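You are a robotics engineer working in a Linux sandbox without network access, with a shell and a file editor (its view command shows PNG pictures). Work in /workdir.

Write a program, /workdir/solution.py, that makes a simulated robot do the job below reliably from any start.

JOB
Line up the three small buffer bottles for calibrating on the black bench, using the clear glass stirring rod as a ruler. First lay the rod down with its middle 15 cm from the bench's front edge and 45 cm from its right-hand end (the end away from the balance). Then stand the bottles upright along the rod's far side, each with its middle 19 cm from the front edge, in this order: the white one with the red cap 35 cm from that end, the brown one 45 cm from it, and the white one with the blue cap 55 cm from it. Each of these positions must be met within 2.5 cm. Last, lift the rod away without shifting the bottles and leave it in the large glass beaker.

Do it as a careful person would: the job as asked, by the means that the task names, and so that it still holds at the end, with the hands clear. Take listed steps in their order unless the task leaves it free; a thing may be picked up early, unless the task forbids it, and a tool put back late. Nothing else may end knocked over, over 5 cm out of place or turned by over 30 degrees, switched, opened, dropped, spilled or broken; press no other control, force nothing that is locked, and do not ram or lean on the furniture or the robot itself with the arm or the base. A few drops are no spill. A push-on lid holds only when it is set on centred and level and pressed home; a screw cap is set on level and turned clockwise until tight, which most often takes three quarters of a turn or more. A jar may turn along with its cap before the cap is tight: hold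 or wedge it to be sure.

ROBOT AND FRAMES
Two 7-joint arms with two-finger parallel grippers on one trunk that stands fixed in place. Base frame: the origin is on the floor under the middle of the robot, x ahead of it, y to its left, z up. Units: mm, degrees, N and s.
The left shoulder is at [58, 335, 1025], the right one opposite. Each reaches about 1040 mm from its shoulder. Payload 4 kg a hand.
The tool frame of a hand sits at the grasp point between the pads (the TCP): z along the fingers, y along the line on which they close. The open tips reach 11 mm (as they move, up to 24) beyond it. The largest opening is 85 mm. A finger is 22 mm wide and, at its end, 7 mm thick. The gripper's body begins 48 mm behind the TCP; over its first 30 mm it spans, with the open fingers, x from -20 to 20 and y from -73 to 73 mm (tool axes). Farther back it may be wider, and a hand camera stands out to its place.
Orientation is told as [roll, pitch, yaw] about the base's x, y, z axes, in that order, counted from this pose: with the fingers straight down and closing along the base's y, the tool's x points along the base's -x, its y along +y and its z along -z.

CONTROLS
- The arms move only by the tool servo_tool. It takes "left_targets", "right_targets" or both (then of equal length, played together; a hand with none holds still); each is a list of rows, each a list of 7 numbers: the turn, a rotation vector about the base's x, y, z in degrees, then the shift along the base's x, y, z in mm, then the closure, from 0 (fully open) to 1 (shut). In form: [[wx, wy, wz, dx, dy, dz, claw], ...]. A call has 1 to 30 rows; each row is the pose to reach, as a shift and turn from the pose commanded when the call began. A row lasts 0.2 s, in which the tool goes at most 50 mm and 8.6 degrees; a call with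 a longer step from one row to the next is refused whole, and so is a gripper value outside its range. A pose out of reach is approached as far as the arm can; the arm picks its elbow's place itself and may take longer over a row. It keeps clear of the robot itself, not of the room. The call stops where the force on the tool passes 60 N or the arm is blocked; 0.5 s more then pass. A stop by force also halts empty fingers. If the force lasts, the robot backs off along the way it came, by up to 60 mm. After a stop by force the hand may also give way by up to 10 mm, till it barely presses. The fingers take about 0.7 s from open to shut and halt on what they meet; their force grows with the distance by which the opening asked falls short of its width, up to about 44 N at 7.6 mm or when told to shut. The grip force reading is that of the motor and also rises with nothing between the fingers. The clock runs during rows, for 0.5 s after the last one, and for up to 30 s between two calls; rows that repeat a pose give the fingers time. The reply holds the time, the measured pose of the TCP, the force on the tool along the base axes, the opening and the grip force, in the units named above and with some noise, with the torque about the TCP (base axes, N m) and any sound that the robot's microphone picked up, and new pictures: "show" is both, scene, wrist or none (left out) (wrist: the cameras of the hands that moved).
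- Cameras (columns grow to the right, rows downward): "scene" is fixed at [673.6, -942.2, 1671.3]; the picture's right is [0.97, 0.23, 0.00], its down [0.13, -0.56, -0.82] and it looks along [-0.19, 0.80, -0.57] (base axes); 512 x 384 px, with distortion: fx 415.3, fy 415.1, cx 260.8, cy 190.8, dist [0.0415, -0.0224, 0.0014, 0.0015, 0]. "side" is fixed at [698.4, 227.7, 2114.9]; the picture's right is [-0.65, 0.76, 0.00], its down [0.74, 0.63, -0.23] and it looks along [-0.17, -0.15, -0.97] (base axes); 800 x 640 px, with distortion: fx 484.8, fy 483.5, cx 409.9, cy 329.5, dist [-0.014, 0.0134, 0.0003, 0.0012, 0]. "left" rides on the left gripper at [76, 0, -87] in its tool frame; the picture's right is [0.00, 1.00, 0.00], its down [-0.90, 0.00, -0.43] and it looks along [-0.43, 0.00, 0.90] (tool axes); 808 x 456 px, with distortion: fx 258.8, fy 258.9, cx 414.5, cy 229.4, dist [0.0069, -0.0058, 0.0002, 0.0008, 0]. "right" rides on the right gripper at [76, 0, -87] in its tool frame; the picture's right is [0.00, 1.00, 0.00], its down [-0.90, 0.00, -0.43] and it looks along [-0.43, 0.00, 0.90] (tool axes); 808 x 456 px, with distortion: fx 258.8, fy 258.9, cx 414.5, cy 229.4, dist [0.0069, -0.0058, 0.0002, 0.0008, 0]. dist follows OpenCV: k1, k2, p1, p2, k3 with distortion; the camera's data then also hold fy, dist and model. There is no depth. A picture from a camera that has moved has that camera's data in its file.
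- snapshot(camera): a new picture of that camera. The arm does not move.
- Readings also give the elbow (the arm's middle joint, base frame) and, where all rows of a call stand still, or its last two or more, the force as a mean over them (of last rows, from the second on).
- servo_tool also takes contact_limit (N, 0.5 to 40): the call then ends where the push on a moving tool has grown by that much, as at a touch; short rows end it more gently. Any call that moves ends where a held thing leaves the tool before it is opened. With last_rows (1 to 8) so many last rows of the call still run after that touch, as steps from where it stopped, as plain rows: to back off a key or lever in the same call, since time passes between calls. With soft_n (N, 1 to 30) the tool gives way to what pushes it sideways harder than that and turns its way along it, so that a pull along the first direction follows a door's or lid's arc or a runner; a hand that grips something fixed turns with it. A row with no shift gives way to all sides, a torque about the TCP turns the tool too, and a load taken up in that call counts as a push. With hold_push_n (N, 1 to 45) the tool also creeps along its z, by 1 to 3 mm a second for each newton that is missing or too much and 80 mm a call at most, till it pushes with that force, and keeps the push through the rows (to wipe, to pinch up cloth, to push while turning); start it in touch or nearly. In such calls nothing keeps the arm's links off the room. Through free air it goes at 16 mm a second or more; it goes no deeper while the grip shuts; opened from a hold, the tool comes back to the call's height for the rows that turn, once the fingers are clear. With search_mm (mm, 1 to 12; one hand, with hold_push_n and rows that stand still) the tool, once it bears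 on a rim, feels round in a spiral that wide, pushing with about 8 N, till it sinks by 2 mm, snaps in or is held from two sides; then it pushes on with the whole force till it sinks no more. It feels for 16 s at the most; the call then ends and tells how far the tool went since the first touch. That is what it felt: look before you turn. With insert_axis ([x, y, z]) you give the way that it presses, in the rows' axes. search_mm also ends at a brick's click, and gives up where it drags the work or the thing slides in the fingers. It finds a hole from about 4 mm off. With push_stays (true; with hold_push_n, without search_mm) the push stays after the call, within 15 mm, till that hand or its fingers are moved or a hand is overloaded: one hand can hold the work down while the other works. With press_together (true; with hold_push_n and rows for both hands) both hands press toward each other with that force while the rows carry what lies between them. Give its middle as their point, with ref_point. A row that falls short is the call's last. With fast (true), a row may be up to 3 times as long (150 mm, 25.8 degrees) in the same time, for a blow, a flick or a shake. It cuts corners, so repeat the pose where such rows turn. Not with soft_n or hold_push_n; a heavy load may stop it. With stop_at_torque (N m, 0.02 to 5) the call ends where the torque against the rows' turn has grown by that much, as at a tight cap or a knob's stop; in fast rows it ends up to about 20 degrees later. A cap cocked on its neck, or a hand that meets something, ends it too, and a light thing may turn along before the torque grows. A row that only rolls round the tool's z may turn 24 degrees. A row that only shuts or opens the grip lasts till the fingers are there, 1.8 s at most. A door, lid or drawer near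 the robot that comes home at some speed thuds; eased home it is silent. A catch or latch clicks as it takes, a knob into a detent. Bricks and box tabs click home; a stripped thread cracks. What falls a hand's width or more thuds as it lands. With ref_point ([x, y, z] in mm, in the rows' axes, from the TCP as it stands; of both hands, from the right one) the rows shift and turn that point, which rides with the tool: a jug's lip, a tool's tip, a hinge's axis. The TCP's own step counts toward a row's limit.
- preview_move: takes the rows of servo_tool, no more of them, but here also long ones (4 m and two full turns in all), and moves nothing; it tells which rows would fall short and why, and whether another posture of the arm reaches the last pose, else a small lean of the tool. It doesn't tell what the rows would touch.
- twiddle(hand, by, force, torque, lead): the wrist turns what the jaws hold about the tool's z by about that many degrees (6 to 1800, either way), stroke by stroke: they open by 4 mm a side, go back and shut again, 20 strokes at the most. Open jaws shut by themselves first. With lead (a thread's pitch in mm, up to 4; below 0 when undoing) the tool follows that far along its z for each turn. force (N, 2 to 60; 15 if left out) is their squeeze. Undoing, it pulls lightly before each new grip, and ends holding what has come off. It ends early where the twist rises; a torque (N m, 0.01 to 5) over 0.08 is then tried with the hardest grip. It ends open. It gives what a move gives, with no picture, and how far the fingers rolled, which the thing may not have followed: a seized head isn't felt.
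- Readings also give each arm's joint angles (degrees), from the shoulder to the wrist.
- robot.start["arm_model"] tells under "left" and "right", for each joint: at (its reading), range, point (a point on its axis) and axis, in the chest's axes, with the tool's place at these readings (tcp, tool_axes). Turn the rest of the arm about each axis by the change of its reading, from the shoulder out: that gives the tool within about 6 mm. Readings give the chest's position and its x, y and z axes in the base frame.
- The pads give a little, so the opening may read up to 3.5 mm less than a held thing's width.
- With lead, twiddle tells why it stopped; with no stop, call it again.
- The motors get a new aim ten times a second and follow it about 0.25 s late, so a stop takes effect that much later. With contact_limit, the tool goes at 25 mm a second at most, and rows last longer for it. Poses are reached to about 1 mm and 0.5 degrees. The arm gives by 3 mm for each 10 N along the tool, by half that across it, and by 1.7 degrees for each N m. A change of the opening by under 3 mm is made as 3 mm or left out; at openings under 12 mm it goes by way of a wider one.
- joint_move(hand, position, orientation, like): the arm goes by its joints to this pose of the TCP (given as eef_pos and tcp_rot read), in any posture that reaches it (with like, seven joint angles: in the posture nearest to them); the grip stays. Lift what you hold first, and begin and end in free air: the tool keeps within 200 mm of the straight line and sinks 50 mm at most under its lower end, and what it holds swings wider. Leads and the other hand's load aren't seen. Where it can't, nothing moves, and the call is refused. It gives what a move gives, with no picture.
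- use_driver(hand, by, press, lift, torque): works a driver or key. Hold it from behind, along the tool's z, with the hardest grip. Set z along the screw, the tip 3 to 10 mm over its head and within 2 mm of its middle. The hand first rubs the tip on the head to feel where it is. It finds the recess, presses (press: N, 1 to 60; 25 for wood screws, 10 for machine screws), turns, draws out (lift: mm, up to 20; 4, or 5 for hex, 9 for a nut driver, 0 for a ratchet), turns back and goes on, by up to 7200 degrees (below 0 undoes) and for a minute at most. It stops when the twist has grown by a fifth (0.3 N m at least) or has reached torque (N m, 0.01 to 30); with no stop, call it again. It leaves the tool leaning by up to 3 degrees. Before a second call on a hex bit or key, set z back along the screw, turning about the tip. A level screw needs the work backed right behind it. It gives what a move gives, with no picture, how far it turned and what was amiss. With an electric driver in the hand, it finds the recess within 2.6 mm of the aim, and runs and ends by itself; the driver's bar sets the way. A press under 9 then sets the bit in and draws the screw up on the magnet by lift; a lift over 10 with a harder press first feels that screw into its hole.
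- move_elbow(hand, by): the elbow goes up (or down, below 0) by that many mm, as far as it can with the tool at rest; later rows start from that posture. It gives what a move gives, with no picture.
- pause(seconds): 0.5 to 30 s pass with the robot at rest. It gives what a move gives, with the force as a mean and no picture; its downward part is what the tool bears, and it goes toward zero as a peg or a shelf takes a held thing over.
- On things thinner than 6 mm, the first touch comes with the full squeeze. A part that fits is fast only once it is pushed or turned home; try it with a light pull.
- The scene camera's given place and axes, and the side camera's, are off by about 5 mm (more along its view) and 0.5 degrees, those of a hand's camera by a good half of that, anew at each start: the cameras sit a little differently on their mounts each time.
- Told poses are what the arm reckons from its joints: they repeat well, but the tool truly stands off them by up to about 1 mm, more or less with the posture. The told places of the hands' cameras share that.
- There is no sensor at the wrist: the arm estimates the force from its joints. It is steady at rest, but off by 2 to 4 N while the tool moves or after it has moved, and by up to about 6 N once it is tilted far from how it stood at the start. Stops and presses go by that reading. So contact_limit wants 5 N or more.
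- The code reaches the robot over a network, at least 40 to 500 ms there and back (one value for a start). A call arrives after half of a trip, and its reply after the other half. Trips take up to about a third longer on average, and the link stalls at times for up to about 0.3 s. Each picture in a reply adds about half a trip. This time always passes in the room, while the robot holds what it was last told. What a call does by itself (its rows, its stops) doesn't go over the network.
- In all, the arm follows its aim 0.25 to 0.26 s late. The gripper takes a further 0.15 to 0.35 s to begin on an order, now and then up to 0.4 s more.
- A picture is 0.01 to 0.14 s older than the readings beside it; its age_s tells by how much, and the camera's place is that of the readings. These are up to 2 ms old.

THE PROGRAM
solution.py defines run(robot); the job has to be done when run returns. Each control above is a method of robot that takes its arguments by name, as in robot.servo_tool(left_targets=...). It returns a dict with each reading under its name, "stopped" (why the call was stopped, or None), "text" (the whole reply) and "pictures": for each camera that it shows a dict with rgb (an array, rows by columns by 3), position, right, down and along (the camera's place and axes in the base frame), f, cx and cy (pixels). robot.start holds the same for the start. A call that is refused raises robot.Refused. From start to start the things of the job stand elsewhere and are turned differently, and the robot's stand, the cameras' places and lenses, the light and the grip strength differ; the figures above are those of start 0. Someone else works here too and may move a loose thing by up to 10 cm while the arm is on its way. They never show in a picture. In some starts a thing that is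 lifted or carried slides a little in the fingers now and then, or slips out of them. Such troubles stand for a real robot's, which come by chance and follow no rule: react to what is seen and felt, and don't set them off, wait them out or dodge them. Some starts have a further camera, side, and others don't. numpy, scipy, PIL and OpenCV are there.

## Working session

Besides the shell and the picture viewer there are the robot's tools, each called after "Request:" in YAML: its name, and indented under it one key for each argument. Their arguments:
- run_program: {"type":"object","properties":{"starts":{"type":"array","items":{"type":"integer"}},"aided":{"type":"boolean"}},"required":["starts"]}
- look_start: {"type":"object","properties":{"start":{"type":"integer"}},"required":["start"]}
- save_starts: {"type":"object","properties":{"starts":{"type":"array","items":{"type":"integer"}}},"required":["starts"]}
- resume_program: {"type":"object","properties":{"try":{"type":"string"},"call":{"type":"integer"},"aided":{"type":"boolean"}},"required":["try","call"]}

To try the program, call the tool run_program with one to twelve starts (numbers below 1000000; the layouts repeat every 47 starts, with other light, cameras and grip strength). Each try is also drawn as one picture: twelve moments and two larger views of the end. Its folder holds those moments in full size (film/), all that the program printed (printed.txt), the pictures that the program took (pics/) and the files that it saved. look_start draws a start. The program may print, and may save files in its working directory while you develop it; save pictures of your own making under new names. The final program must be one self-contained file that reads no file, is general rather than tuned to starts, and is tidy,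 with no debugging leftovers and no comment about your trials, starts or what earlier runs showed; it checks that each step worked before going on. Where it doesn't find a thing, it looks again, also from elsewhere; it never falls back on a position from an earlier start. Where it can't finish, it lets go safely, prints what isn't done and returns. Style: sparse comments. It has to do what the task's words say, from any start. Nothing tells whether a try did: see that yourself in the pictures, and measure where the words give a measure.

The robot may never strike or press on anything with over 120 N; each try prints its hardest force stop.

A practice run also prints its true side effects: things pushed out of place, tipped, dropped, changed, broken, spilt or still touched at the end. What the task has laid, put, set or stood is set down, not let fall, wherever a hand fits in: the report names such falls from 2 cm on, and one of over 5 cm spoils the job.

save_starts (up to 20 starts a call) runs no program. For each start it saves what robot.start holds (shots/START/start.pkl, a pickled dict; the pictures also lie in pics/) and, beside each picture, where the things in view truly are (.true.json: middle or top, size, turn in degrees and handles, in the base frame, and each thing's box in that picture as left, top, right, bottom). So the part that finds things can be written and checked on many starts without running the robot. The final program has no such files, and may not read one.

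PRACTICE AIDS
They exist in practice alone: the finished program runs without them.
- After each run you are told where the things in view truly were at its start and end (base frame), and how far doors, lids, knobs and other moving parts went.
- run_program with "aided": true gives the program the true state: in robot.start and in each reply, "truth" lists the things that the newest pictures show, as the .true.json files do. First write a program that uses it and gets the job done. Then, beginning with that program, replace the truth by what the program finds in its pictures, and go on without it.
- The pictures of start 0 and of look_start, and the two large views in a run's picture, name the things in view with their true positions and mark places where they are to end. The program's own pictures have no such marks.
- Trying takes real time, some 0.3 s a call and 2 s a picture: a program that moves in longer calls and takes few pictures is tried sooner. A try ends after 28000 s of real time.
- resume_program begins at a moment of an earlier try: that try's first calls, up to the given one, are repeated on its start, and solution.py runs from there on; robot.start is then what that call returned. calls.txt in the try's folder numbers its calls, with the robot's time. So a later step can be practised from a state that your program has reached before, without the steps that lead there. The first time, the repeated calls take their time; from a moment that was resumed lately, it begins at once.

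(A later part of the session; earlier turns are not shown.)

```bash
cd /workdir; cat > dump.py <<'E'
import pickle, json, glob, numpy as np
for i in range(47):
    s=pickle.load(open(f'shots/{i}/start.pkl','rb'))
    T={}
    for f in glob.glob(f'shots/{i}/pics/*.true.json'):
        for t in json.load(open(f))['things']: T[t['name']]=t
    def g(n):
        t=T.get(n)
        if t is None: return None
        return t.get('centre',t.get('top')), t['yaw']
    print(i, 'bench',g('balance bench top'),T['balance bench top']['size'],'rod',g('stirring rod'),T['stirring rod']['size'],'beak',g('large beaker')[0],T['large beaker']['size'])
    print('    ','a',g('acid buffer bottle')[0],'n',g('neutral buffer bottle')[0],'k',g('alkaline buffer bottle')[0],T['acid buffer bottle']['size'], [n for n in T if n not in ('balance bench top','stirring rod','large beaker','acid buffer bottle','neutral buffer bottle','alkaline buffer bottle')], list(s['pictures']))
    print('    L',s['left_eef_pos'],'R',s['right_eef_pos'],s['chest position'],s['pictures']['scene']['position'], s['pictures'].get('side',{}).get('position'))
E
python3 dump.py
```

```text
0 bench ([760.0, 50.0, 835.0], 0.0) [360.0, 800.0] rod ([722.0, -202.0, 838.0], 90.0) [250.0, 7.0, 7.0] beak [611.0, 419.0, 908.0] [112.0, 112.0, 146.0]
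     a [839.0, -180.0, 900.0] n [859.0, -81.0, 900.0] k [868.0, 58.0, 900.0] [56.0, 56.0, 130.0] [] ['scene', 'right', 'left', 'side']
    L [408.1, 212.8, 1172.5] R [316.0, -569.5, 1172.5] [0.1, 0.1, 1024.7] [ 673.6 -942.2 1671.3] [ 698.4  227.7 2114.9]
1 bench ([760.0, 100.0, 835.0], 0.0) [360.0, 800.0] rod ([765.0, -160.0, 838.0], 90.0) [250.0, 7.0, 7.0] beak [855.0, 453.0, 908.0] [112.0, 112.0, 146.0]
     a [836.0, -209.0, 900.0] n [856.0, -73.0, 900.0] k [845.0, 258.0, 900.0] [56.0, 56.0, 130.0] [] ['scene', 'right', 'left', 'side']
    L [341.9, 157.4, 1172.4] R [330.7, -551.4, 1172.5] [0.1, 0.1, 1024.7] [ 611.2 -966.4 1595.1] [ 652.4 -156.  2152. ]
2 bench ([760.0, 100.0, 835.0], 0.0) [360.0, 800.0] rod ([749.0, -152.0, 838.0], 90.0) [250.0, 7.0, 7.0] beak [888.0, 414.0, 908.0] [112.0, 112.0, 146.0]
     a [854.0, -152.0, 900.0] n [860.0, -50.0, 900.0] k [884.0, 229.0, 900.0] [56.0, 56.0, 130.0] [] ['scene', 'right', 'left', 'side']
    L [342.7, 154.8, 1172.1] R [344.6, -150.4, 1214.4] [-0.1, -0.0, 1024.9] [ 258.1  817.3 1649.5] [ 599.5   -5.1 2064.9]
3 bench ([760.0, 100.0, 835.0], 0.0) [360.0, 800.0] rod ([746.0, -186.0, 838.0], 90.0) [250.0, 7.0, 7.0] beak [738.0, 332.0, 908.0] [112.0, 112.0, 146.0]
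     a [830.0, -177.0, 900.0] n [860.0, -50.0, 900.0] k [838.0, 318.0, 900.0] [56.0, 56.0, 130.0] [] ['scene', 'right', 'left', 'side']
    L [319.6, 198.7, 1214.4] R [330.1, -553.0, 1172.4] [0.0, 0.0, 1024.7] [ 568.3 -907.3 1733.9] [ 285.8 -310.3 2081.9]
4 bench ([760.0, 50.0, 835.0], 0.0) [360.0, 800.0] rod ([744.0, -225.0, 838.0], 90.0) [250.0, 7.0, 7.0] beak [632.0, 237.0, 908.0] [112.0, 112.0, 146.0]
     a [864.0, -192.0, 900.0] n [875.0, -105.0, 900.0] k [844.0, 186.0, 900.0] [56.0, 56.0, 130.0] [] ['scene', 'right', 'left', 'side']
    L [358.5, 114.1, 1172.5] R [312.1, -573.2, 1172.3] [-0.1, -0.0, 1024.7] [ 405.7  753.  1767.6] [ 710.   175.2 2136.8]
5 bench ([760.0, 0.0, 835.0], 0.0) [360.0, 800.0] rod ([753.0, -307.0, 838.0], 90.0) [250.0, 7.0, 7.0] beak [626.0, 373.0, 908.0] [112.0, 112.0, 146.0]
     a [853.0, -353.0, 900.0] n [843.0, -220.0, 900.0] k [828.0, 60.0, 900.0] [56.0, 56.0, 130.0] [] ['scene', 'right', 'left', 'side']
    L [358.7, 111.4, 1202.2] R [396.4, -232.7, 1172.3] [0.1, 0.2, 1024.8] [ 672.7  704.5 1776.3] [ 320.6  189.  1990.3]
6 bench ([760.0, 0.0, 835.0], 0.0) [360.0, 800.0] rod ([763.0, -346.0, 838.0], 90.0) [250.0, 7.0, 7.0] beak [665.0, 185.0, 908.0] [112.0, 112.0, 146.0]
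     a [831.0, -350.0, 900.0] n [859.0, -218.0, 900.0] k [844.0, 17.0, 900.0] [56.0, 56.0, 130.0] [] ['scene', 'right', 'left', 'side']
    L [358.1, 114.3, 1171.6] R [281.8, -600.9, 1173.2] [-0.1, 0.2, 1024.9] [ 224.4 -951.2 1637.7] [ 630.3 -400.7 2122.7]
7 bench ([760.0, 50.0, 835.0], 0.0) [360.0, 800.0] rod ([791.0, -230.0, 838.0], 90.0) [250.0, 7.0, 7.0] beak [588.0, 455.0, 908.0] [112.0, 112.0, 146.0]
     a [868.0, -205.0, 900.0] n [877.0, -114.0, 900.0] k [846.0, 174.0, 900.0] [56.0, 56.0, 130.0] [] ['scene', 'right', 'left', 'side']
    L [330.3, 180.4, 1235.8] R [335.1, -170.0, 1172.3] [-0.1, -0.0, 1024.9] [ 366.7  628.6 1841.4] [ 397.  -111.8 1999.8]
8 bench ([760.0, 100.0, 835.0], 0.0) [360.0, 800.0] rod ([694.0, -114.0, 838.0], 90.0) [250.0, 7.0, 7.0] beak [717.0, 456.0, 908.0] [112.0, 112.0, 146.0]
     a [849.0, -155.0, 900.0] n [877.0, -26.0, 900.0] k [848.0, 172.0, 900.0] [56.0, 56.0, 130.0] [] ['scene', 'right', 'left', 'side']
    L [344.4, 151.4, 1172.3] R [350.6, -135.6, 1172.4] [-0.1, -0.1, 1024.9] [ 748.2 -674.  1662.2] [ 496.7  245.3 2043.3]
9 bench ([760.0, 50.0, 835.0], 0.0) [360.0, 800.0] rod ([713.0, -185.0, 838.0], 90.0) [250.0, 7.0, 7.0] beak [623.0, 272.0, 908.0] [112.0, 112.0, 146.0]
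     a [858.0, -181.0, 900.0] n [860.0, -100.0, 900.0] k [833.0, 240.0, 900.0] [56.0, 56.0, 130.0] [] ['scene', 'right', 'left', 'side']
    L [358.8, 113.5, 1172.5] R [407.1, -213.4, 1172.5] [-0.2, 0.0, 1024.7] [ 331.   621.2 1824.4] [ 619.9 -444.4 2324.7]
10 bench ([760.0, 50.0, 835.0], 0.0) [360.0, 800.0] rod ([721.0, -223.0, 838.0], 90.0) [250.0, 7.0, 7.0] beak [687.0, 415.0, 908.0] [112.0, 112.0, 146.0]
     a [860.0, -192.0, 900.0] n [890.0, -112.0, 900.0] k [856.0, 50.0, 900.0] [56.0, 56.0, 130.0] [] ['scene', 'right', 'left', 'side']
    L [340.9, 160.3, 1172.1] R [313.2, -571.6, 1172.2] [-0.1, -0.1, 1024.7] [ 400.3 -785.4 1836.6] [ 734.5  -23.7 2151.2]
11 bench ([760.0, 50.0, 835.0], 0.0) [360.0, 800.0] rod ([725.0, -263.0, 838.0], 90.0) [250.0, 7.0, 7.0] beak [804.0, 395.0, 908.0] [112.0, 112.0, 146.0]
     a [870.0, -254.0, 900.0] n [877.0, -154.0, 900.0] k [862.0, 90.0, 900.0] [56.0, 56.0, 130.0] [] ['scene', 'right', 'left', 'side']
    L [356.5, 120.0, 1172.2] R [308.8, -576.4, 1172.1] [0.0, 0.2, 1024.8] [ 111.1 -579.4 1874.5] [ 794.9 -121.8 2144.9]
12 bench ([810.0, 50.0, 835.0], 0.0) [360.0, 800.0] rod ([710.0, -177.0, 838.0], 90.0) [250.0, 7.0, 7.0] beak [858.0, 362.0, 908.0] [112.0, 112.0, 146.0]
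     a [881.0, -208.0, 900.0] n [903.0, -70.0, 900.0] k [873.0, 128.0, 900.0] [56.0, 56.0, 130.0] [] ['scene', 'right', 'left', 'side']
    L [353.3, 129.2, 1172.2] R [316.2, -568.5, 1172.0] [-0.1, 0.2, 1024.7] [ 604.6  753.7 1816.2] [ 792.3  164.1 2143.8]
13 bench ([810.0, 50.0, 835.0], 0.0) [360.0, 800.0] rod ([848.0, -197.0, 838.0], 90.0) [250.0, 7.0, 7.0] beak [790.0, 346.0, 908.0] [112.0, 112.0, 146.0]
     a [909.0, -204.0, 900.0] n [930.0, -97.0, 900.0] k [893.0, 117.0, 900.0] [56.0, 56.0, 130.0] [] ['scene', 'right', 'left', 'side']
    L [345.8, 147.5, 1172.3] R [343.2, -153.3, 1172.8] [0.2, 0.1, 1024.9] [ 581.1  685.5 1858.4] [ 567.5   80.3 2081.6]
14 bench ([760.0, 100.0, 835.0], 0.0) [360.0, 800.0] rod ([749.0, -170.0, 838.0], 90.0) [250.0, 7.0, 7.0] beak [667.0, 455.0, 908.0] [112.0, 112.0, 146.0]
     a [859.0, -175.0, 900.0] n [860.0, -50.0, 900.0] k [878.0, 154.0, 900.0] [56.0, 56.0, 130.0] [] ['scene', 'right', 'left', 'side']
    L [322.1, 195.3, 1228.8] R [357.9, -116.4, 1194.9] [0.0, 0.1, 1024.8] [ 560.7  837.5 1754. ] [ 645.3 -158.7 2028. ]
15 bench ([760.0, 50.0, 835.0], 0.0) [360.0, 800.0] rod ([803.0, -228.0, 838.0], 90.0) [250.0, 7.0, 7.0] beak [771.0, 345.0, 908.0] [112.0, 112.0, 146.0]
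     a [850.0, -250.0, 900.0] n [869.0, -128.0, 900.0] k [832.0, 112.0, 900.0] [56.0, 56.0, 130.0] [] ['scene', 'right', 'left', 'side']
    L [342.3, 156.3, 1172.5] R [405.0, -218.7, 1172.4] [-0.1, 0.2, 1024.7] [ 532.8  858.6 1651.6] [ 697.3  -83.2 2064.3]
16 bench ([760.0, 0.0, 835.0], 0.0) [360.0, 800.0] rod ([708.0, -256.0, 838.0], 90.0) [250.0, 7.0, 7.0] beak [606.0, 322.0, 908.0] [112.0, 112.0, 146.0]
     a [865.0, -223.0, 900.0] n [860.0, -132.0, 900.0] k [879.0, 212.0, 900.0] [56.0, 56.0, 130.0] [] ['scene', 'right', 'left', 'side']
    L [348.5, 141.1, 1211.1] R [332.4, -176.9, 1237.3] [0.1, 0.2, 1024.9] [ 327.2  583.5 1828.2] [ 495.1 -226.  2040.2]
17 bench ([810.0, 50.0, 835.0], 0.0) [360.0, 800.0] rod ([755.0, -215.0, 838.0], 90.0) [250.0, 7.0, 7.0] beak [809.0, 346.0, 908.0] [112.0, 112.0, 146.0]
     a [917.0, -259.0, 900.0] n [911.0, -117.0, 900.0] k [898.0, 95.0, 900.0] [56.0, 56.0, 130.0] [] ['scene', 'right', 'left', 'side']
    L [337.4, 166.0, 1172.6] R [309.3, -575.6, 1172.3] [0.2, -0.0, 1024.9] [ 714.2 -886.1 1809.9] [ 779.2 -260.7 2154.5]
18 bench ([810.0, 100.0, 835.0], 0.0) [360.0, 800.0] rod ([817.0, -200.0, 838.0], 90.0) [250.0, 7.0, 7.0] beak [880.0, 433.0, 908.0] [112.0, 112.0, 146.0]
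     a [906.0, -216.0, 900.0] n [923.0, -73.0, 900.0] k [909.0, 278.0, 900.0] [56.0, 56.0, 130.0] [] ['scene', 'right', 'left', 'side']
    L [322.7, 193.2, 1210.8] R [328.5, -554.3, 1171.8] [-0.1, 0.1, 1024.8] [ 490.9  800.4 1801.5] [ 673.  -122.2 2184. ]
19 bench ([760.0, 50.0, 835.0], 0.0) [360.0, 800.0] rod ([709.0, -268.0, 838.0], 90.0) [250.0, 7.0, 7.0] beak [916.0, 375.0, 908.0] [112.0, 112.0, 146.0]
     a [856.0, -260.0, 900.0] n [879.0, -133.0, 900.0] k [867.0, 221.0, 900.0] [56.0, 56.0, 130.0] [] ['scene', 'right', 'left', 'side']
    L [343.3, 152.7, 1171.9] R [312.9, -572.2, 1172.2] [-0.0, -0.0, 1024.7] [ 371.1  838.5 1604.3] [ 531.6 -275.3 2126.5]
20 bench ([760.0, 100.0, 835.0], 0.0) [360.0, 800.0] rod ([712.0, -163.0, 838.0], 90.0) [250.0, 7.0, 7.0] beak [823.0, 333.0, 908.0] [112.0, 112.0, 146.0]
     a [840.0, -141.0, 900.0] n [860.0, -50.0, 900.0] k [835.0, 139.0, 900.0] [56.0, 56.0, 130.0] [] ['scene', 'right', 'left', 'side']
    L [329.2, 182.0, 1205.0] R [343.7, -153.2, 1172.4] [0.1, 0.1, 1024.9] [ 176.5 -853.7 1917.8] [ 617.1   11.1 2073. ]
21 bench ([810.0, 50.0, 835.0], 0.0) [360.0, 800.0] rod ([824.0, -223.0, 838.0], 90.0) [250.0, 7.0, 7.0] beak [790.0, 358.0, 908.0] [112.0, 112.0, 146.0]
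     a [886.0, -222.0, 900.0] n [909.0, -135.0, 900.0] k [879.0, 166.0, 900.0] [56.0, 56.0, 130.0] [] ['scene', 'right', 'left', 'side']
    L [355.6, 122.4, 1172.1] R [407.9, -212.6, 1172.8] [-0.0, -0.0, 1024.7] [ 421.4 -684.  1720.3] [ 461.6  277.7 2034.7]
22 bench ([760.0, 50.0, 835.0], 0.0) [360.0, 800.0] rod ([713.0, -238.0, 838.0], 90.0) [250.0, 7.0, 7.0] beak [814.0, 417.0, 908.0] [112.0, 112.0, 146.0]
     a [839.0, -232.0, 900.0] n [851.0, -142.0, 900.0] k [834.0, 72.0, 900.0] [56.0, 56.0, 130.0] [] ['scene', 'right', 'left', 'side']
    L [353.7, 127.6, 1172.4] R [352.9, -130.8, 1204.5] [0.1, 0.1, 1024.8] [ 334.8 -670.6 1666.4] [ 687.5 -261.  2010. ]
23 bench ([760.0, 50.0, 835.0], 0.0) [360.0, 800.0] rod ([671.0, -236.0, 838.0], 90.0) [250.0, 7.0, 7.0] beak [648.0, 386.0, 908.0] [112.0, 112.0, 146.0]
     a [845.0, -269.0, 900.0] n [860.0, -100.0, 900.0] k [821.0, 76.0, 900.0] [56.0, 56.0, 130.0] [] ['scene', 'right', 'left', 'side']
    L [346.5, 146.0, 1201.9] R [310.1, -575.3, 1172.1] [0.1, 0.0, 1024.8] [ 689.7 -919.9 1731. ] [ 743.7 -306.7 2125.6]
24 bench ([760.0, 100.0, 835.0], 0.0) [360.0, 800.0] rod ([758.0, -212.0, 838.0], 90.0) [250.0, 7.0, 7.0] beak [703.0, 291.0, 908.0] [112.0, 112.0, 146.0]
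     a [850.0, -200.0, 900.0] n [859.0, -113.0, 900.0] k [854.0, 190.0, 900.0] [56.0, 56.0, 130.0] [] ['scene', 'right', 'left', 'side']
    L [340.2, 160.5, 1172.4] R [320.8, -563.5, 1172.6] [-0.0, 0.1, 1024.9] [ 409.2 -969.8 1617.3] [ 828.1 -143.1 2156.7]
25 bench ([760.0, 50.0, 835.0], 0.0) [360.0, 800.0] rod ([727.0, -212.0, 838.0], 90.0) [250.0, 7.0, 7.0] beak [649.0, 264.0, 908.0] [112.0, 112.0, 146.0]
     a [850.0, -250.0, 900.0] n [858.0, -84.0, 900.0] k [878.0, 211.0, 900.0] [56.0, 56.0, 130.0] [] ['scene', 'right', 'left', 'side']
    L [338.7, 165.6, 1172.2] R [312.5, -572.7, 1203.4] [-0.0, 0.0, 1024.8] [ 408.2 -966.7 1643.5] [ 732.3  209.3 2126.2]
26 bench ([760.0, 100.0, 835.0], 0.0) [360.0, 800.0] rod ([768.0, -221.0, 838.0], 90.0) [250.0, 7.0, 7.0] beak [631.0, 320.0, 908.0] [112.0, 112.0, 146.0]
     a [859.0, -246.0, 900.0] n [860.0, -126.0, 900.0] k [859.0, 182.0, 900.0] [56.0, 56.0, 130.0] [] ['scene', 'right', 'left', 'side']
    L [331.3, 178.3, 1227.4] R [318.9, -565.7, 1172.2] [0.1, -0.0, 1024.9] [ 699.3 -862.9 1803.5] [ 513.5   10.8 2174.3]
27 bench ([760.0, 50.0, 835.0], 0.0) [360.0, 800.0] rod ([699.0, -216.0, 838.0], 90.0) [250.0, 7.0, 7.0] beak [752.0, 279.0, 908.0] [112.0, 112.0, 146.0]
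     a [851.0, -225.0, 900.0] n [880.0, -79.0, 900.0] k [849.0, 119.0, 900.0] [56.0, 56.0, 130.0] [] ['scene', 'right', 'left', 'side']
    L [341.3, 157.2, 1171.6] R [310.8, -574.2, 1172.8] [-0.1, 0.1, 1024.8] [ 245.8  642.1 1818.6] [ 683.2 -349.  2126.8]
28 bench ([760.0, 50.0, 835.0], 0.0) [360.0, 800.0] rod ([788.0, -215.0, 838.0], 90.0) [250.0, 7.0, 7.0] beak [815.0, 405.0, 908.0] [112.0, 112.0, 146.0]
     a [843.0, -260.0, 900.0] n [855.0, -153.0, 900.0] k [834.0, 39.0, 900.0] [56.0, 56.0, 130.0] [] ['scene', 'right', 'left', 'side']
    L [351.4, 133.0, 1172.0] R [410.1, -209.0, 1172.3] [0.0, -0.1, 1024.7] [ 602.5 1025.2 2002.5] [ 711.2  137.  2054.4]
29 bench ([760.0, 50.0, 835.0], 0.0) [360.0, 800.0] rod ([740.0, -191.0, 838.0], 90.0) [250.0, 7.0, 7.0] beak [682.0, 210.0, 908.0] [112.0, 112.0, 146.0]
     a [864.0, -214.0, 900.0] n [870.0, -106.0, 900.0] k [839.0, 67.0, 900.0] [56.0, 56.0, 130.0] [] ['scene', 'right', 'left', 'side']
    L [350.0, 137.6, 1213.2] R [335.2, -171.5, 1235.1] [-0.2, 0.0, 1024.6] [ 351.9 -735.2 1626.7] [ 606.5  -17.8 2072.8]
30 bench ([810.0, 50.0, 835.0], 0.0) [360.0, 800.0] rod ([719.0, -205.0, 838.0], 90.0) [250.0, 7.0, 7.0] beak [756.0, 243.0, 908.0] [112.0, 112.0, 146.0]
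     a [902.0, -174.0, 900.0] n [910.0, -100.0, 900.0] k [879.0, 31.0, 900.0] [56.0, 56.0, 130.0] [] ['scene', 'right', 'left', 'side']
    L [357.9, 116.0, 1172.3] R [401.6, -223.4, 1172.5] [-0.0, -0.1, 1024.8] [ 539.7  669.5 1859.1] [ 799.   -87.5 2065.7]
31 bench ([760.0, 0.0, 835.0], 0.0) [360.0, 800.0] rod ([752.0, -301.0, 838.0], 90.0) [250.0, 7.0, 7.0] beak [676.0, 194.0, 908.0] [112.0, 112.0, 146.0]
     a [850.0, -300.0, 900.0] n [847.0, -222.0, 900.0] k [852.0, 24.0, 900.0] [56.0, 56.0, 130.0] [] ['scene', 'right', 'left', 'side']
    L [365.8, 87.5, 1172.3] R [397.2, -230.8, 1172.5] [0.1, -0.1, 1024.8] [ 218.5  539.9 1789.2] [ 511.2 -112.8 2061.7]
32 bench ([760.0, 0.0, 835.0], 0.0) [360.0, 800.0] rod ([744.0, -206.0, 838.0], 90.0) [250.0, 7.0, 7.0] beak [768.0, 326.0, 908.0] [112.0, 112.0, 146.0]
     a [867.0, -244.0, 900.0] n [860.0, -150.0, 900.0] k [848.0, 45.0, 900.0] [56.0, 56.0, 130.0] [] ['scene', 'right', 'left', 'side']
    L [342.2, 156.4, 1172.9] R [344.9, -151.0, 1211.7] [-0.1, 0.0, 1024.8] [ 350.1  587.8 1828.5] [ 685.9   88.4 2068.7]
33 bench ([760.0, 50.0, 835.0], 0.0) [360.0, 800.0] rod ([669.0, -212.0, 838.0], 90.0) [250.0, 7.0, 7.0] beak [584.0, 285.0, 908.0] [112.0, 112.0, 146.0]
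     a [858.0, -232.0, 900.0] n [872.0, -103.0, 900.0] k [836.0, 108.0, 900.0] [56.0, 56.0, 130.0] [] ['scene', 'right', 'left', 'side']
    L [357.4, 117.0, 1172.4] R [352.0, -132.2, 1199.7] [0.1, 0.1, 1024.7] [ 441.   656.3 1847.1] [ 728.2 -213.3 2036.2]
34 bench ([760.0, 0.0, 835.0], 0.0) [360.0, 800.0] rod ([809.0, -290.0, 838.0], 90.0) [250.0, 7.0, 7.0] beak [631.0, 218.0, 908.0] [112.0, 112.0, 146.0]
     a [869.0, -245.0, 900.0] n [860.0, -150.0, 900.0] k [840.0, 100.0, 900.0] [56.0, 56.0, 130.0] [] ['scene', 'right', 'left', 'side']
    L [350.0, 138.2, 1171.8] R [295.1, -590.0, 1172.5] [-0.1, 0.1, 1024.7] [ 244.4 -645.  1929.5] [ 567.8  197.3 2116. ]
35 bench ([760.0, 50.0, 835.0], 0.0) [360.0, 800.0] rod ([789.0, -200.0, 838.0], 90.0) [250.0, 7.0, 7.0] beak [789.0, 360.0, 908.0] [112.0, 112.0, 146.0]
     a [845.0, -182.0, 900.0] n [860.0, -100.0, 900.0] k [823.0, 208.0, 900.0] [56.0, 56.0, 130.0] [] ['scene', 'right', 'left', 'side']
    L [341.6, 158.1, 1172.1] R [336.1, -168.9, 1172.1] [-0.1, -0.0, 1024.8] [ 731.5 -774.3 1634.9] [ 664.4 -247.1 2029.8]
36 bench ([810.0, 100.0, 835.0], 0.0) [360.0, 800.0] rod ([843.0, -174.0, 838.0], 90.0) [250.0, 7.0, 7.0] beak [876.0, 312.0, 908.0] [112.0, 112.0, 146.0]
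     a [913.0, -185.0, 900.0] n [905.0, -70.0, 900.0] k [895.0, 141.0, 900.0] [56.0, 56.0, 130.0] [] ['scene', 'right', 'left', 'side']
    L [351.6, 133.9, 1172.1] R [348.2, -142.4, 1172.1] [-0.2, -0.1, 1024.8] [ 164.4 -631.7 1557.6] [ 858.7  375.6 2028.8]
37 bench ([760.0, 50.0, 835.0], 0.0) [360.0, 800.0] rod ([742.0, -216.0, 838.0], 90.0) [250.0, 7.0, 7.0] beak [838.0, 428.0, 908.0] [112.0, 112.0, 146.0]
     a [867.0, -258.0, 900.0] n [881.0, -110.0, 900.0] k [846.0, 37.0, 900.0] [56.0, 56.0, 130.0] [] ['scene', 'right', 'left', 'side']
    L [337.7, 165.4, 1172.4] R [329.2, -181.8, 1202.9] [0.2, 0.0, 1024.7] [ 252.3 -603.2 1682.1] [ 379.7  -63.7 2017.2]
38 bench ([760.0, 100.0, 835.0], 0.0) [360.0, 800.0] rod ([721.0, -165.0, 838.0], 90.0) [250.0, 7.0, 7.0] beak [865.0, 380.0, 908.0] [112.0, 112.0, 146.0]
     a [834.0, -131.0, 900.0] n [860.0, -50.0, 900.0] k [829.0, 227.0, 900.0] [56.0, 56.0, 130.0] [] ['scene', 'right', 'left', 'side']
    L [334.7, 171.4, 1245.8] R [329.8, -552.6, 1172.1] [-0.1, 0.0, 1025.0] [ 704.2  814.  1779.9] [ 325.  -119.4 2124.9]
39 bench ([810.0, 100.0, 835.0], 0.0) [360.0, 800.0] rod ([721.0, -121.0, 838.0], 90.0) [250.0, 7.0, 7.0] beak [772.0, 456.0, 908.0] [112.0, 112.0, 146.0]
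     a [912.0, -155.0, 900.0] n [910.0, -50.0, 900.0] k [889.0, 281.0, 900.0] [56.0, 56.0, 130.0] [] ['scene', 'right', 'left', 'side']
    L [405.3, 217.6, 1172.7] R [333.9, -547.4, 1172.0] [0.1, -0.1, 1024.9] [ 519.6 -857.6 1771.8] [ 481.7 -172.1 2150.4]
40 bench ([760.0, 0.0, 835.0], 0.0) [360.0, 800.0] rod ([680.0, -270.0, 838.0], 90.0) [250.0, 7.0, 7.0] beak [617.0, 209.0, 908.0] [112.0, 112.0, 146.0]
     a [850.0, -315.0, 900.0] n [860.0, -150.0, 900.0] k [838.0, 167.0, 900.0] [56.0, 56.0, 130.0] [] ['scene', 'right', 'left', 'side']
    L [363.5, 96.4, 1172.3] R [293.7, -591.2, 1172.1] [0.1, -0.1, 1024.8] [ 238.8  708.  1696.1] [ 687.6 -475.2 2086.5]
41 bench ([810.0, 50.0, 835.0], 0.0) [360.0, 800.0] rod ([779.0, -170.0, 838.0], 90.0) [250.0, 7.0, 7.0] beak [840.0, 357.0, 908.0] [112.0, 112.0, 146.0]
     a [916.0, -185.0, 900.0] n [910.0, -100.0, 900.0] k [905.0, 81.0, 900.0] [56.0, 56.0, 130.0] [] ['scene', 'right', 'left', 'side']
    L [353.2, 130.1, 1172.2] R [315.0, -570.1, 1172.4] [-0.0, -0.1, 1025.0] [ 310.8  700.9 1795.6] [ 779.  -464.6 2092.1]
42 bench ([760.0, 0.0, 835.0], 0.0) [360.0, 800.0] rod ([764.0, -268.0, 838.0], 90.0) [250.0, 7.0, 7.0] beak [600.0, 237.0, 908.0] [112.0, 112.0, 146.0]
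     a [868.0, -274.0, 900.0] n [860.0, -150.0, 900.0] k [896.0, 26.0, 900.0] [56.0, 56.0, 130.0] [] ['scene', 'right', 'left', 'side']
    L [358.1, 115.6, 1172.3] R [387.5, -247.7, 1172.2] [-0.0, 0.1, 1024.7] [ 445.3  852.5 1551.5] [ 637.2 -130.  2062.6]
43 bench ([760.0, 50.0, 835.0], 0.0) [360.0, 800.0] rod ([721.0, -172.0, 838.0], 90.0) [250.0, 7.0, 7.0] beak [760.0, 396.0, 908.0] [112.0, 112.0, 146.0]
     a [868.0, -196.0, 900.0] n [872.0, -105.0, 900.0] k [840.0, 222.0, 900.0] [56.0, 56.0, 130.0] [] ['scene', 'right', 'left', 'side']
    L [407.0, 214.2, 1172.2] R [336.6, -167.7, 1172.0] [-0.2, 0.0, 1024.8] [ 209.9 -576.9 1712.4] [ 771.1  -13.1 2058.8]
44 bench ([810.0, 100.0, 835.0], 0.0) [360.0, 800.0] rod ([821.0, -161.0, 838.0], 90.0) [250.0, 7.0, 7.0] beak [938.0, 359.0, 908.0] [112.0, 112.0, 146.0]
     a [887.0, -177.0, 900.0] n [913.0, -29.0, 900.0] k [907.0, 141.0, 900.0] [56.0, 56.0, 130.0] [] ['scene', 'right', 'left', 'side']
    L [353.0, 131.0, 1172.6] R [325.4, -557.9, 1172.1] [-0.0, 0.0, 1024.6] [ 347.3  639.1 1902. ] [ 793.7   12.3 2176.5]
45 bench ([760.0, 0.0, 835.0], 0.0) [360.0, 800.0] rod ([697.0, -281.0, 838.0], 90.0) [250.0, 7.0, 7.0] beak [592.0, 358.0, 908.0] [112.0, 112.0, 146.0]
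     a [860.0, -284.0, 900.0] n [879.0, -191.0, 900.0] k [840.0, 26.0, 900.0] [56.0, 56.0, 130.0] [] ['scene', 'right', 'left', 'side']
    L [367.3, 82.0, 1172.3] R [384.5, -252.5, 1172.4] [0.0, -0.1, 1024.8] [ 730.1 1127.3 1813.8] [ 639.6 -223.4 2033.2]
46 bench ([760.0, 50.0, 835.0], 0.0) [360.0, 800.0] rod ([756.0, -236.0, 838.0], 90.0) [250.0, 7.0, 7.0] beak [711.0, 388.0, 908.0] [112.0, 112.0, 146.0]
     a [852.0, -197.0, 900.0] n [860.0, -100.0, 900.0] k [840.0, 127.0, 900.0] [56.0, 56.0, 130.0] [] ['scene', 'right', 'left', 'side']
    L [336.3, 168.2, 1220.8] R [404.1, -219.2, 1172.7] [0.0, -0.1, 1024.7] [ 319.7  564.4 1872.1] [ 847.    -8.  2052.3]
```

```bash
cd /workdir; mkdir -p view; cat > mont.py <<'E'
import cv2, numpy as np, sys
def mont(files, out, cols=3, scale=1.0, labels=None):
    ims=[cv2.imread(f) if isinstance(f,str) else f for f in files]
    ims=[cv2.resize(i,None,fx=scale,fy=scale,interpolation=cv2.INTER_AREA if scale<1 else cv2.INTER_CUBIC) for i in ims]
    h=max(i.shape[0] for i in ims); w=max(i.shape[1] for i in ims)
    rows=(len(ims)+cols-1)//cols
    M=np.zeros((rows*h,cols*w,3),np.uint8)
    for k,i in enumerate(ims):
        r,c=divmod(k,cols); M[r*h:r*h+i.shape[0],c*w:c*w+i.shape[1]]=i
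        if labels: cv2.putText(M,str(labels[k]),(c*w+5,r*h+18),cv2.FONT_HERSHEY_SIMPLEX,0.6,(0,255,0),2)
    cv2.imwrite(out,M)
E
python3 -c "
from mont import mont
mont([f'shots/{i}/pics/000_scene.png' for i in range(12)],'view/scene.png',cols=4,labels=range(12))
mont([f'shots/{i}/pics/000_side.png' for i in range(1,7)],'view/side.png',cols=3,scale=.8,labels=range(1,7))
"
```

```text
(no output)
```

View /workdir/view/scene.png

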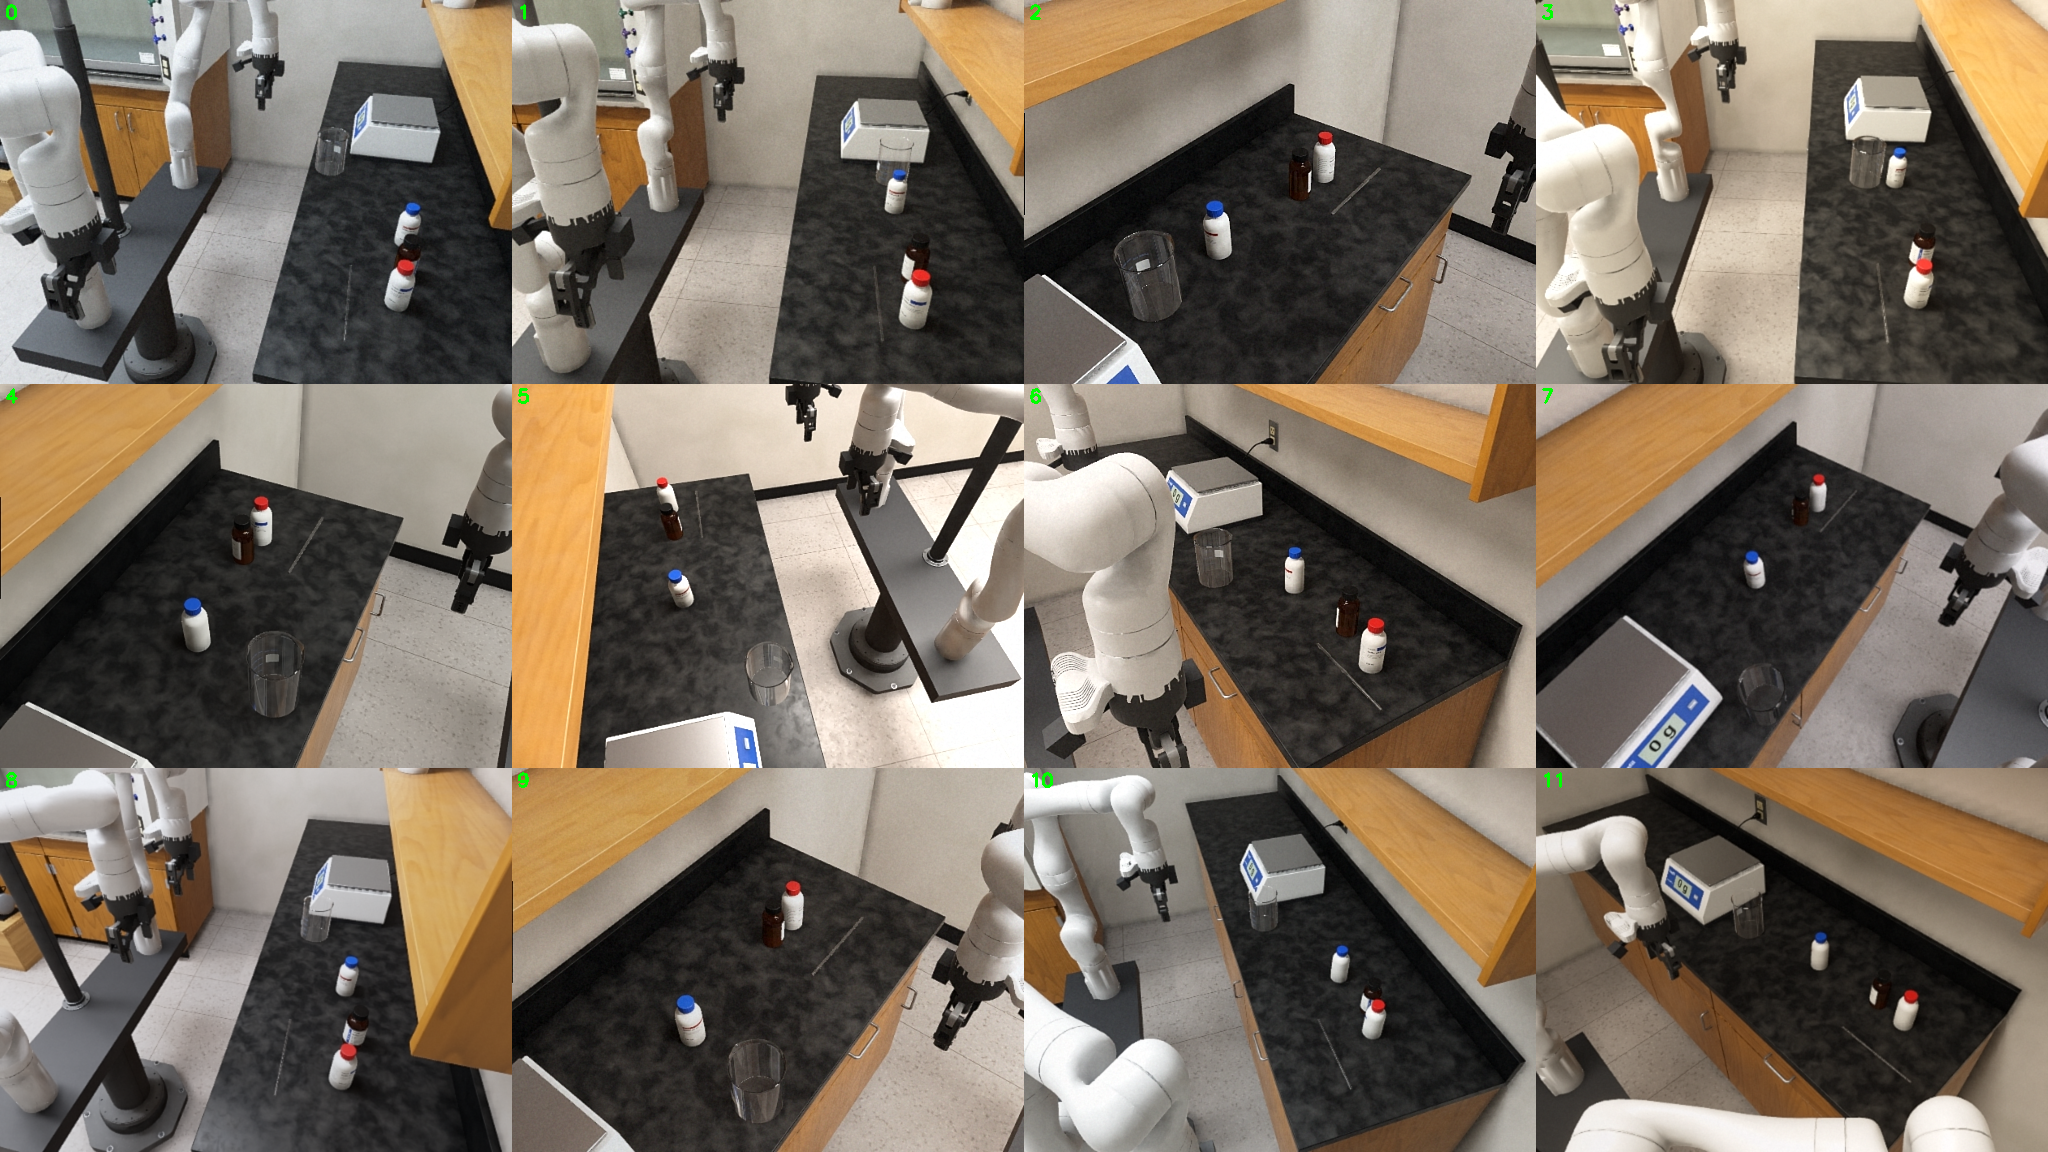

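View /workdir/view/side.png

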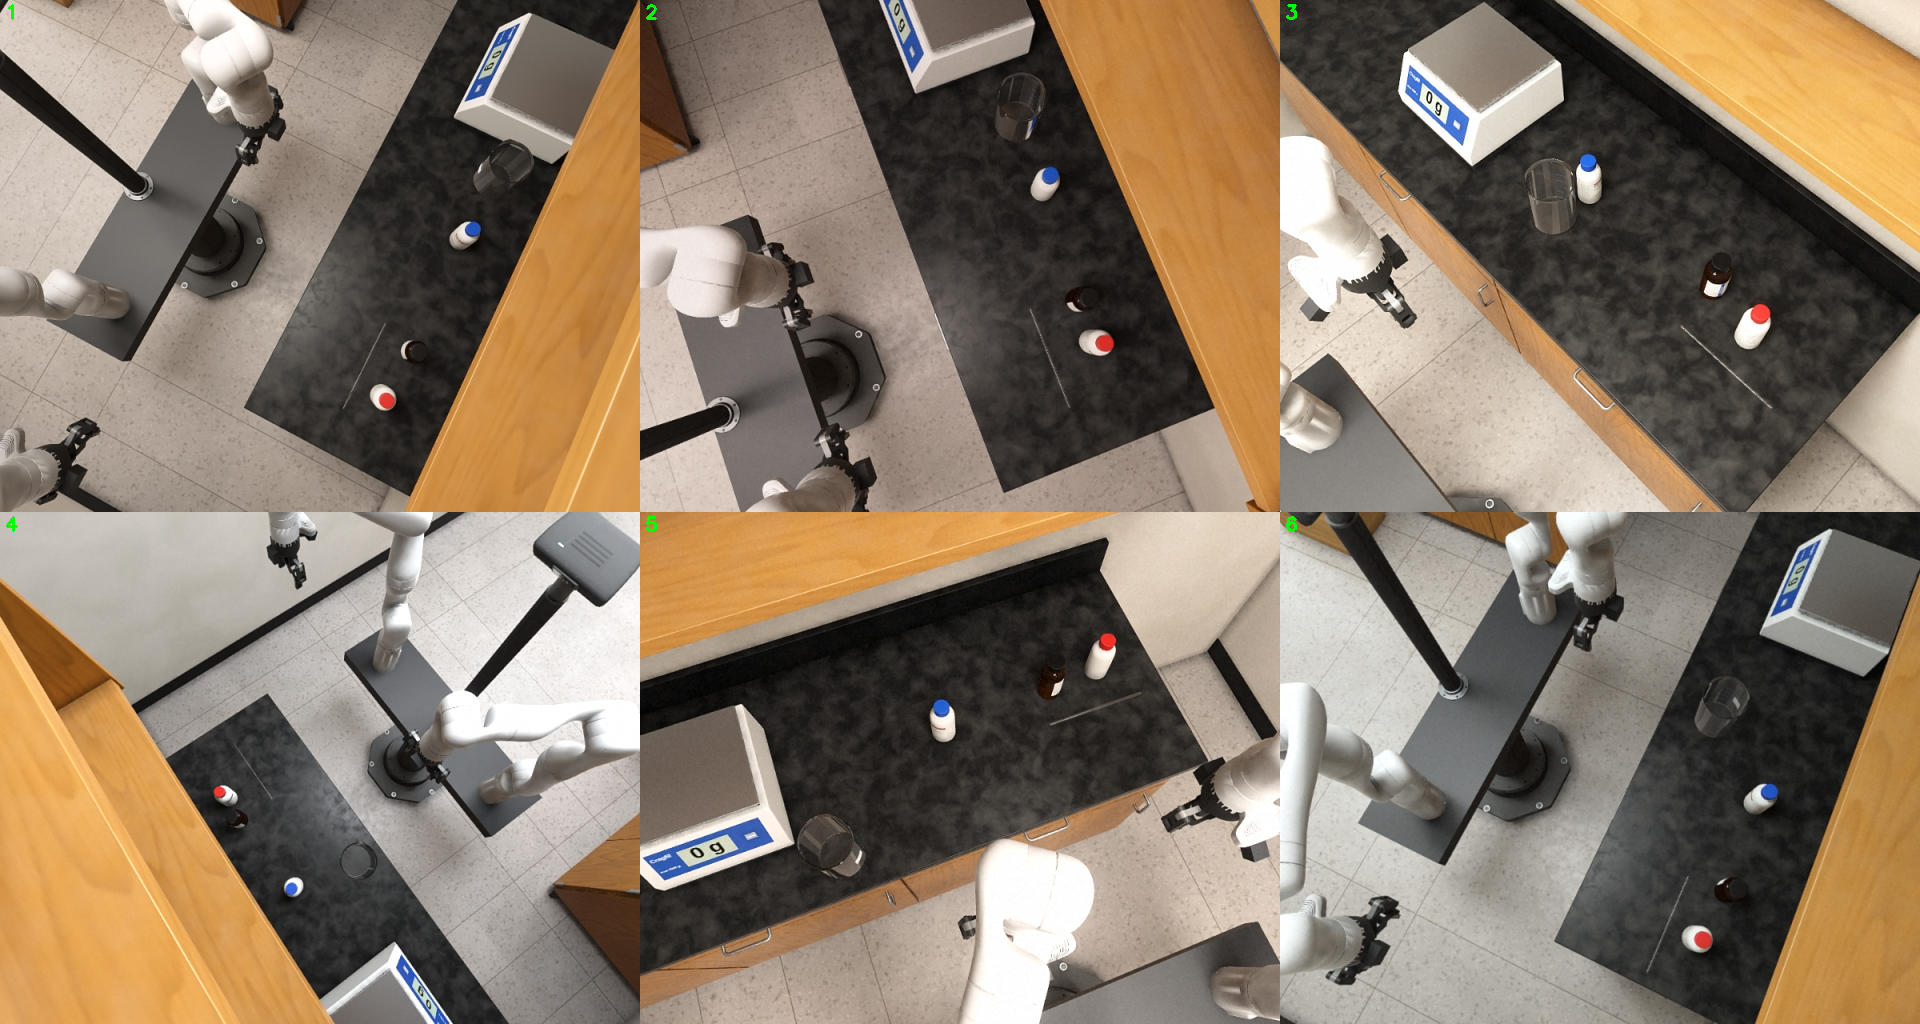

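```bash
cd /workdir; mkdir -p dev; cat > dev/base.py <<'E'
import numpy as np, cv2, pickle, os, time
from scipy.spatial.transform import Rotation as Rot
DOWN = np.diag([-1.0, 1.0, -1.0])
def rot(axis, deg):
    return Rot.from_rotvec(np.radians(deg) * np.asarray(axis, float)).as_matrix()
X, Y, Z = np.eye(3)
def rpy(r): return Rot.from_euler('xyz', r, degrees=True).as_matrix() @ DOWN
def to_rpy(R): return Rot.from_matrix(R @ DOWN.T).as_euler('xyz', degrees=True)
class Bot:
    def __init__(s, robot):
        s.r = robot; s.last = robot.start; s.claw = {'left': 0., 'right': 0.}; s.n = 0; s.truth = {}
        s.note(robot.start)
    def note(s, rep):
        s.last = rep
        t = rep.get('truth')
        if t:
            for th in (t['things'] if isinstance(t, dict) else t): s.truth[th['name']] = th
        return rep
    def pose(s, h): return np.array(s.last[h + '_eef_pos']), rpy(s.last[h + '_tcp_rot'])
    def move(s, h, p=None, R=None, claw=None, step=40., turn=7., **kw):
        p0, R0 = s.pose(h)
        p = p0 if p is None else np.array(p, float); R = R0 if R is None else R
        if claw is not None: s.claw[h] = claw
        while True:
            p0, R0 = s.pose(h)
            w = Rot.from_matrix(R @ R0.T).as_rotvec(degrees=True); d = p - p0
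            n = int(max(1, np.ceil(np.linalg.norm(d) / step), np.ceil(np.linalg.norm(w) / turn)))
            rows = [[*(w * k / n), *(d * k / n), s.claw[h]] for k in range(1, min(n, 30) + 1)]
            rep = s.note(s.r.servo_tool(**{h + '_targets': np.array(rows).tolist()}, **kw))
            if rep['stopped']: print('stopped', rep['stopped'])
            if n <= 30 or rep['stopped']: return rep
    def show(s, h, tag=''):
        l = s.last
        print(tag, h, 't', l['clock'], l[h + '_eef_pos'], l[h + '_tcp_rot'], 'F', l[h + '_force'], 'gap', l[h + '_finger_gap'], l[h + '_gripper_force'], 'q', l[h + '_joint angles'], 'elb', l[h + '_elbow'])
    def snap(s, cam, tag=None):
        rep = s.note(s.r.snapshot(camera=cam))
        pic = rep['pictures'][cam]
        if tag:
            d = {k: v for k, v in rep.items() if k != 'pictures'}; d['pic'] = pic; d['cam'] = cam
            pickle.dump(d, open(f'{tag}.pkl', 'wb'))
        return pic
E
cat > dev/e1.py <<'E'
def run(robot):
    b = Bot(robot)
    print(os.getcwd(), os.path.exists('/workdir/dev/base.py'))
    print(robot.start.keys()); print(robot.start.get('truth'))
    for h, sg in (('left', 1), ('right', -1)):
        b.move(h, [480, sg * 250, 1180], rot(Y, -15) @ DOWN); b.show(h)
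        b.snap(h, 'a_' + h)
        b.move(h, [500, sg * 250, 1180], rot(Z, sg * 90) @ DOWN); b.show(h)
        print(b.last['text'])
        b.move(h, [620, sg * 250, 1130], rot(Y, -40) @ rot(Z, 180) @ DOWN, claw=1); b.show(h)
        b.snap(h, 'b_' + h)
    b.snap('scene', 'c'); b.snap('side', 'd')
    print(b.last['text'])
E
cat dev/base.py dev/e1.py > solution.py
```

```text
(no output)
```

Request:
run_program:
  starts: [0]
  aided: true

```text
start 0: the program crashed; ended at 1 s after 2 calls; force stops 0; side effects: none; picture: runs/004_start0/film.png
truly, at the start (base frame, mm): stirring rod middle [722.0, -202.0, 838.0], turned 90.0 degrees; balance bench top top [760.0, 50.0, 835.0], turned 0.0 degrees; acid buffer bottle middle [839.0, -180.0, 900.0], turned -29.0 degrees; neutral buffer bottle middle [859.0, -81.0, 900.0], turned 76.0 degrees; alkaline buffer bottle middle [868.0, 58.0, 900.0], turned -17.0 degrees; large beaker middle [611.0, 419.0, 908.0], turned 176.0 degrees
truly, at the end (base frame, mm): stirring rod middle [722.0, -202.0, 838.0], turned 90.0 degrees; balance bench top top [760.0, 50.0, 835.0], turned 0.0 degrees; acid buffer bottle middle [839.0, -180.0, 900.0], turned -29.0 degrees; neutral buffer bottle middle [859.0, -81.0, 900.0], turned 76.0 degrees; alkaline buffer bottle middle [868.0, 58.0, 900.0], turned -17.0 degrees; large beaker middle [611.0, 419.0, 908.0], turned 176.0 degrees
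/workdir/runs/004_start0 True
dict_keys(['stopped', 'text', 'clock', 'left_eef_pos', 'left_tcp_rot', 'left_force', 'left_torque', 'left_finger_gap', 'left_gripper_force', 'left_joint angles', 'left_elbow', 'right_eef_pos', 'right_tcp_rot', 'right_force', 'right_torque', 'right_finger_gap', 'right_gripper_force', 'right_joint angles', 'right_elbow', 'chest position', 'chest axes', 'truth', 'pictures', 'arm_model'])
[{'name': 'stirring rod', 'centre': [722.0, -202.0, 838.0], 'size': [250.0, 7.0, 7.0], 'yaw': 90.0, 'tilt': 0, 'foot_top_z': [835.0, 842.0]}, {'name': 'balance bench top', 'top': [760.0, 50.0, 835.0], 'size': [360.0, 800.0], 'yaw': 0.0}, {'name': 'acid buffer bottle', 'centre': [839.0, -180.0, 900.0], 'size': [56.0, 56.0, 130.0], 'yaw': -29.0, 'tilt': 0, 'foot_top_z': [835.0, 964.0]}, {'name': 'neutral buffer bottle', 'centre': [859.0, -81.0, 900.0], 'size': [56.0, 56.0, 130.0], 'yaw': 76.0, 'tilt': 0, 'foot_top_z': [835.0, 964.0]}, {'name': 'alkaline buffer bottle', 'centre': [868.0, 58.0, 900.0], 'size': [56.0, 56.0, 130.0], 'yaw': -17.0, 'tilt': 0, 'foot_top_z': [835.0, 964.0]}, {'name': 'large beaker', 'centre': [611.0, 419.0, 908.0], 'size': [112.0, 112.0, 146.0], 'yaw': 176.0, 'tilt': 0, 'foot_top_z': [835.0, 981.0]}]
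 left t 1.2 [480.1, 249.6, 1180.1] [0.0, -14.7, -0.1] F [-0.6, 0.5, -1.2] gap 85.3 0.1 q [-35.4, 11.6, -61.3, 76.9, 16.2, 83.9, 156.2] elb [118.9, 383.1, 1437.9]
Traceback (most recent call last):
  File "solution.py", line 49, in run
    b.move(h, [500, sg * 250, 1180], rot(Z, sg * 90) @ DOWN); b.show(h)
    ~~~~~~^^^^^^^^^^^^^^^^^^^^^^^^^^^^^^^^^^^^^^^^^^^^^^^^^^
  File "solution.py", line 21, in move
    p0, R0 = s.pose(h)
             ~~~~~~^^^
  File "solution.py", line 19, in pose
    def pose(s, h): return np.array(s.last[h + '_eef_pos']), rpy(s.last[h + '_tcp_rot'])
                                    ~~~~~~^^^^^^^^^^^^^^^^
KeyError: 'left_eef_pos'
```

```bash
cd /workdir; sed -i 's/        s.last = rep$/        s.last = {**s.last, **rep}/' dev/base.py; sed -i 's/rot(Z, sg \* 90)/rot(Z, 90)/; /robot.start.keys/d' dev/e1.py; cat dev/base.py dev/e1.py > solution.py; ls runs/004_start0 runs/004_start0/*
```

```text
runs/004_start0/a_left.pkl
runs/004_start0/calls.txt
runs/004_start0/film.png
runs/004_start0/printed.txt
runs/004_start0/solution.py

runs/004_start0:
a_left.pkl
calls.txt
film
film.png
pics
printed.txt
solution.py

runs/004_start0/film:
00_0s.png
01_0s.png
02_0s.png
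03_0s.png
04_0s.png
05_0s.png
06_1s.png
07_1s.png
08_1s.png
09_1s.png
10_1s.png
11_1s.png

runs/004_start0/pics:
000_left.json
000_left.png
000_right.json
000_right.png
000_scene.json
000_scene.png
000_side.json
000_side.png
002_left.json
002_left.png
```

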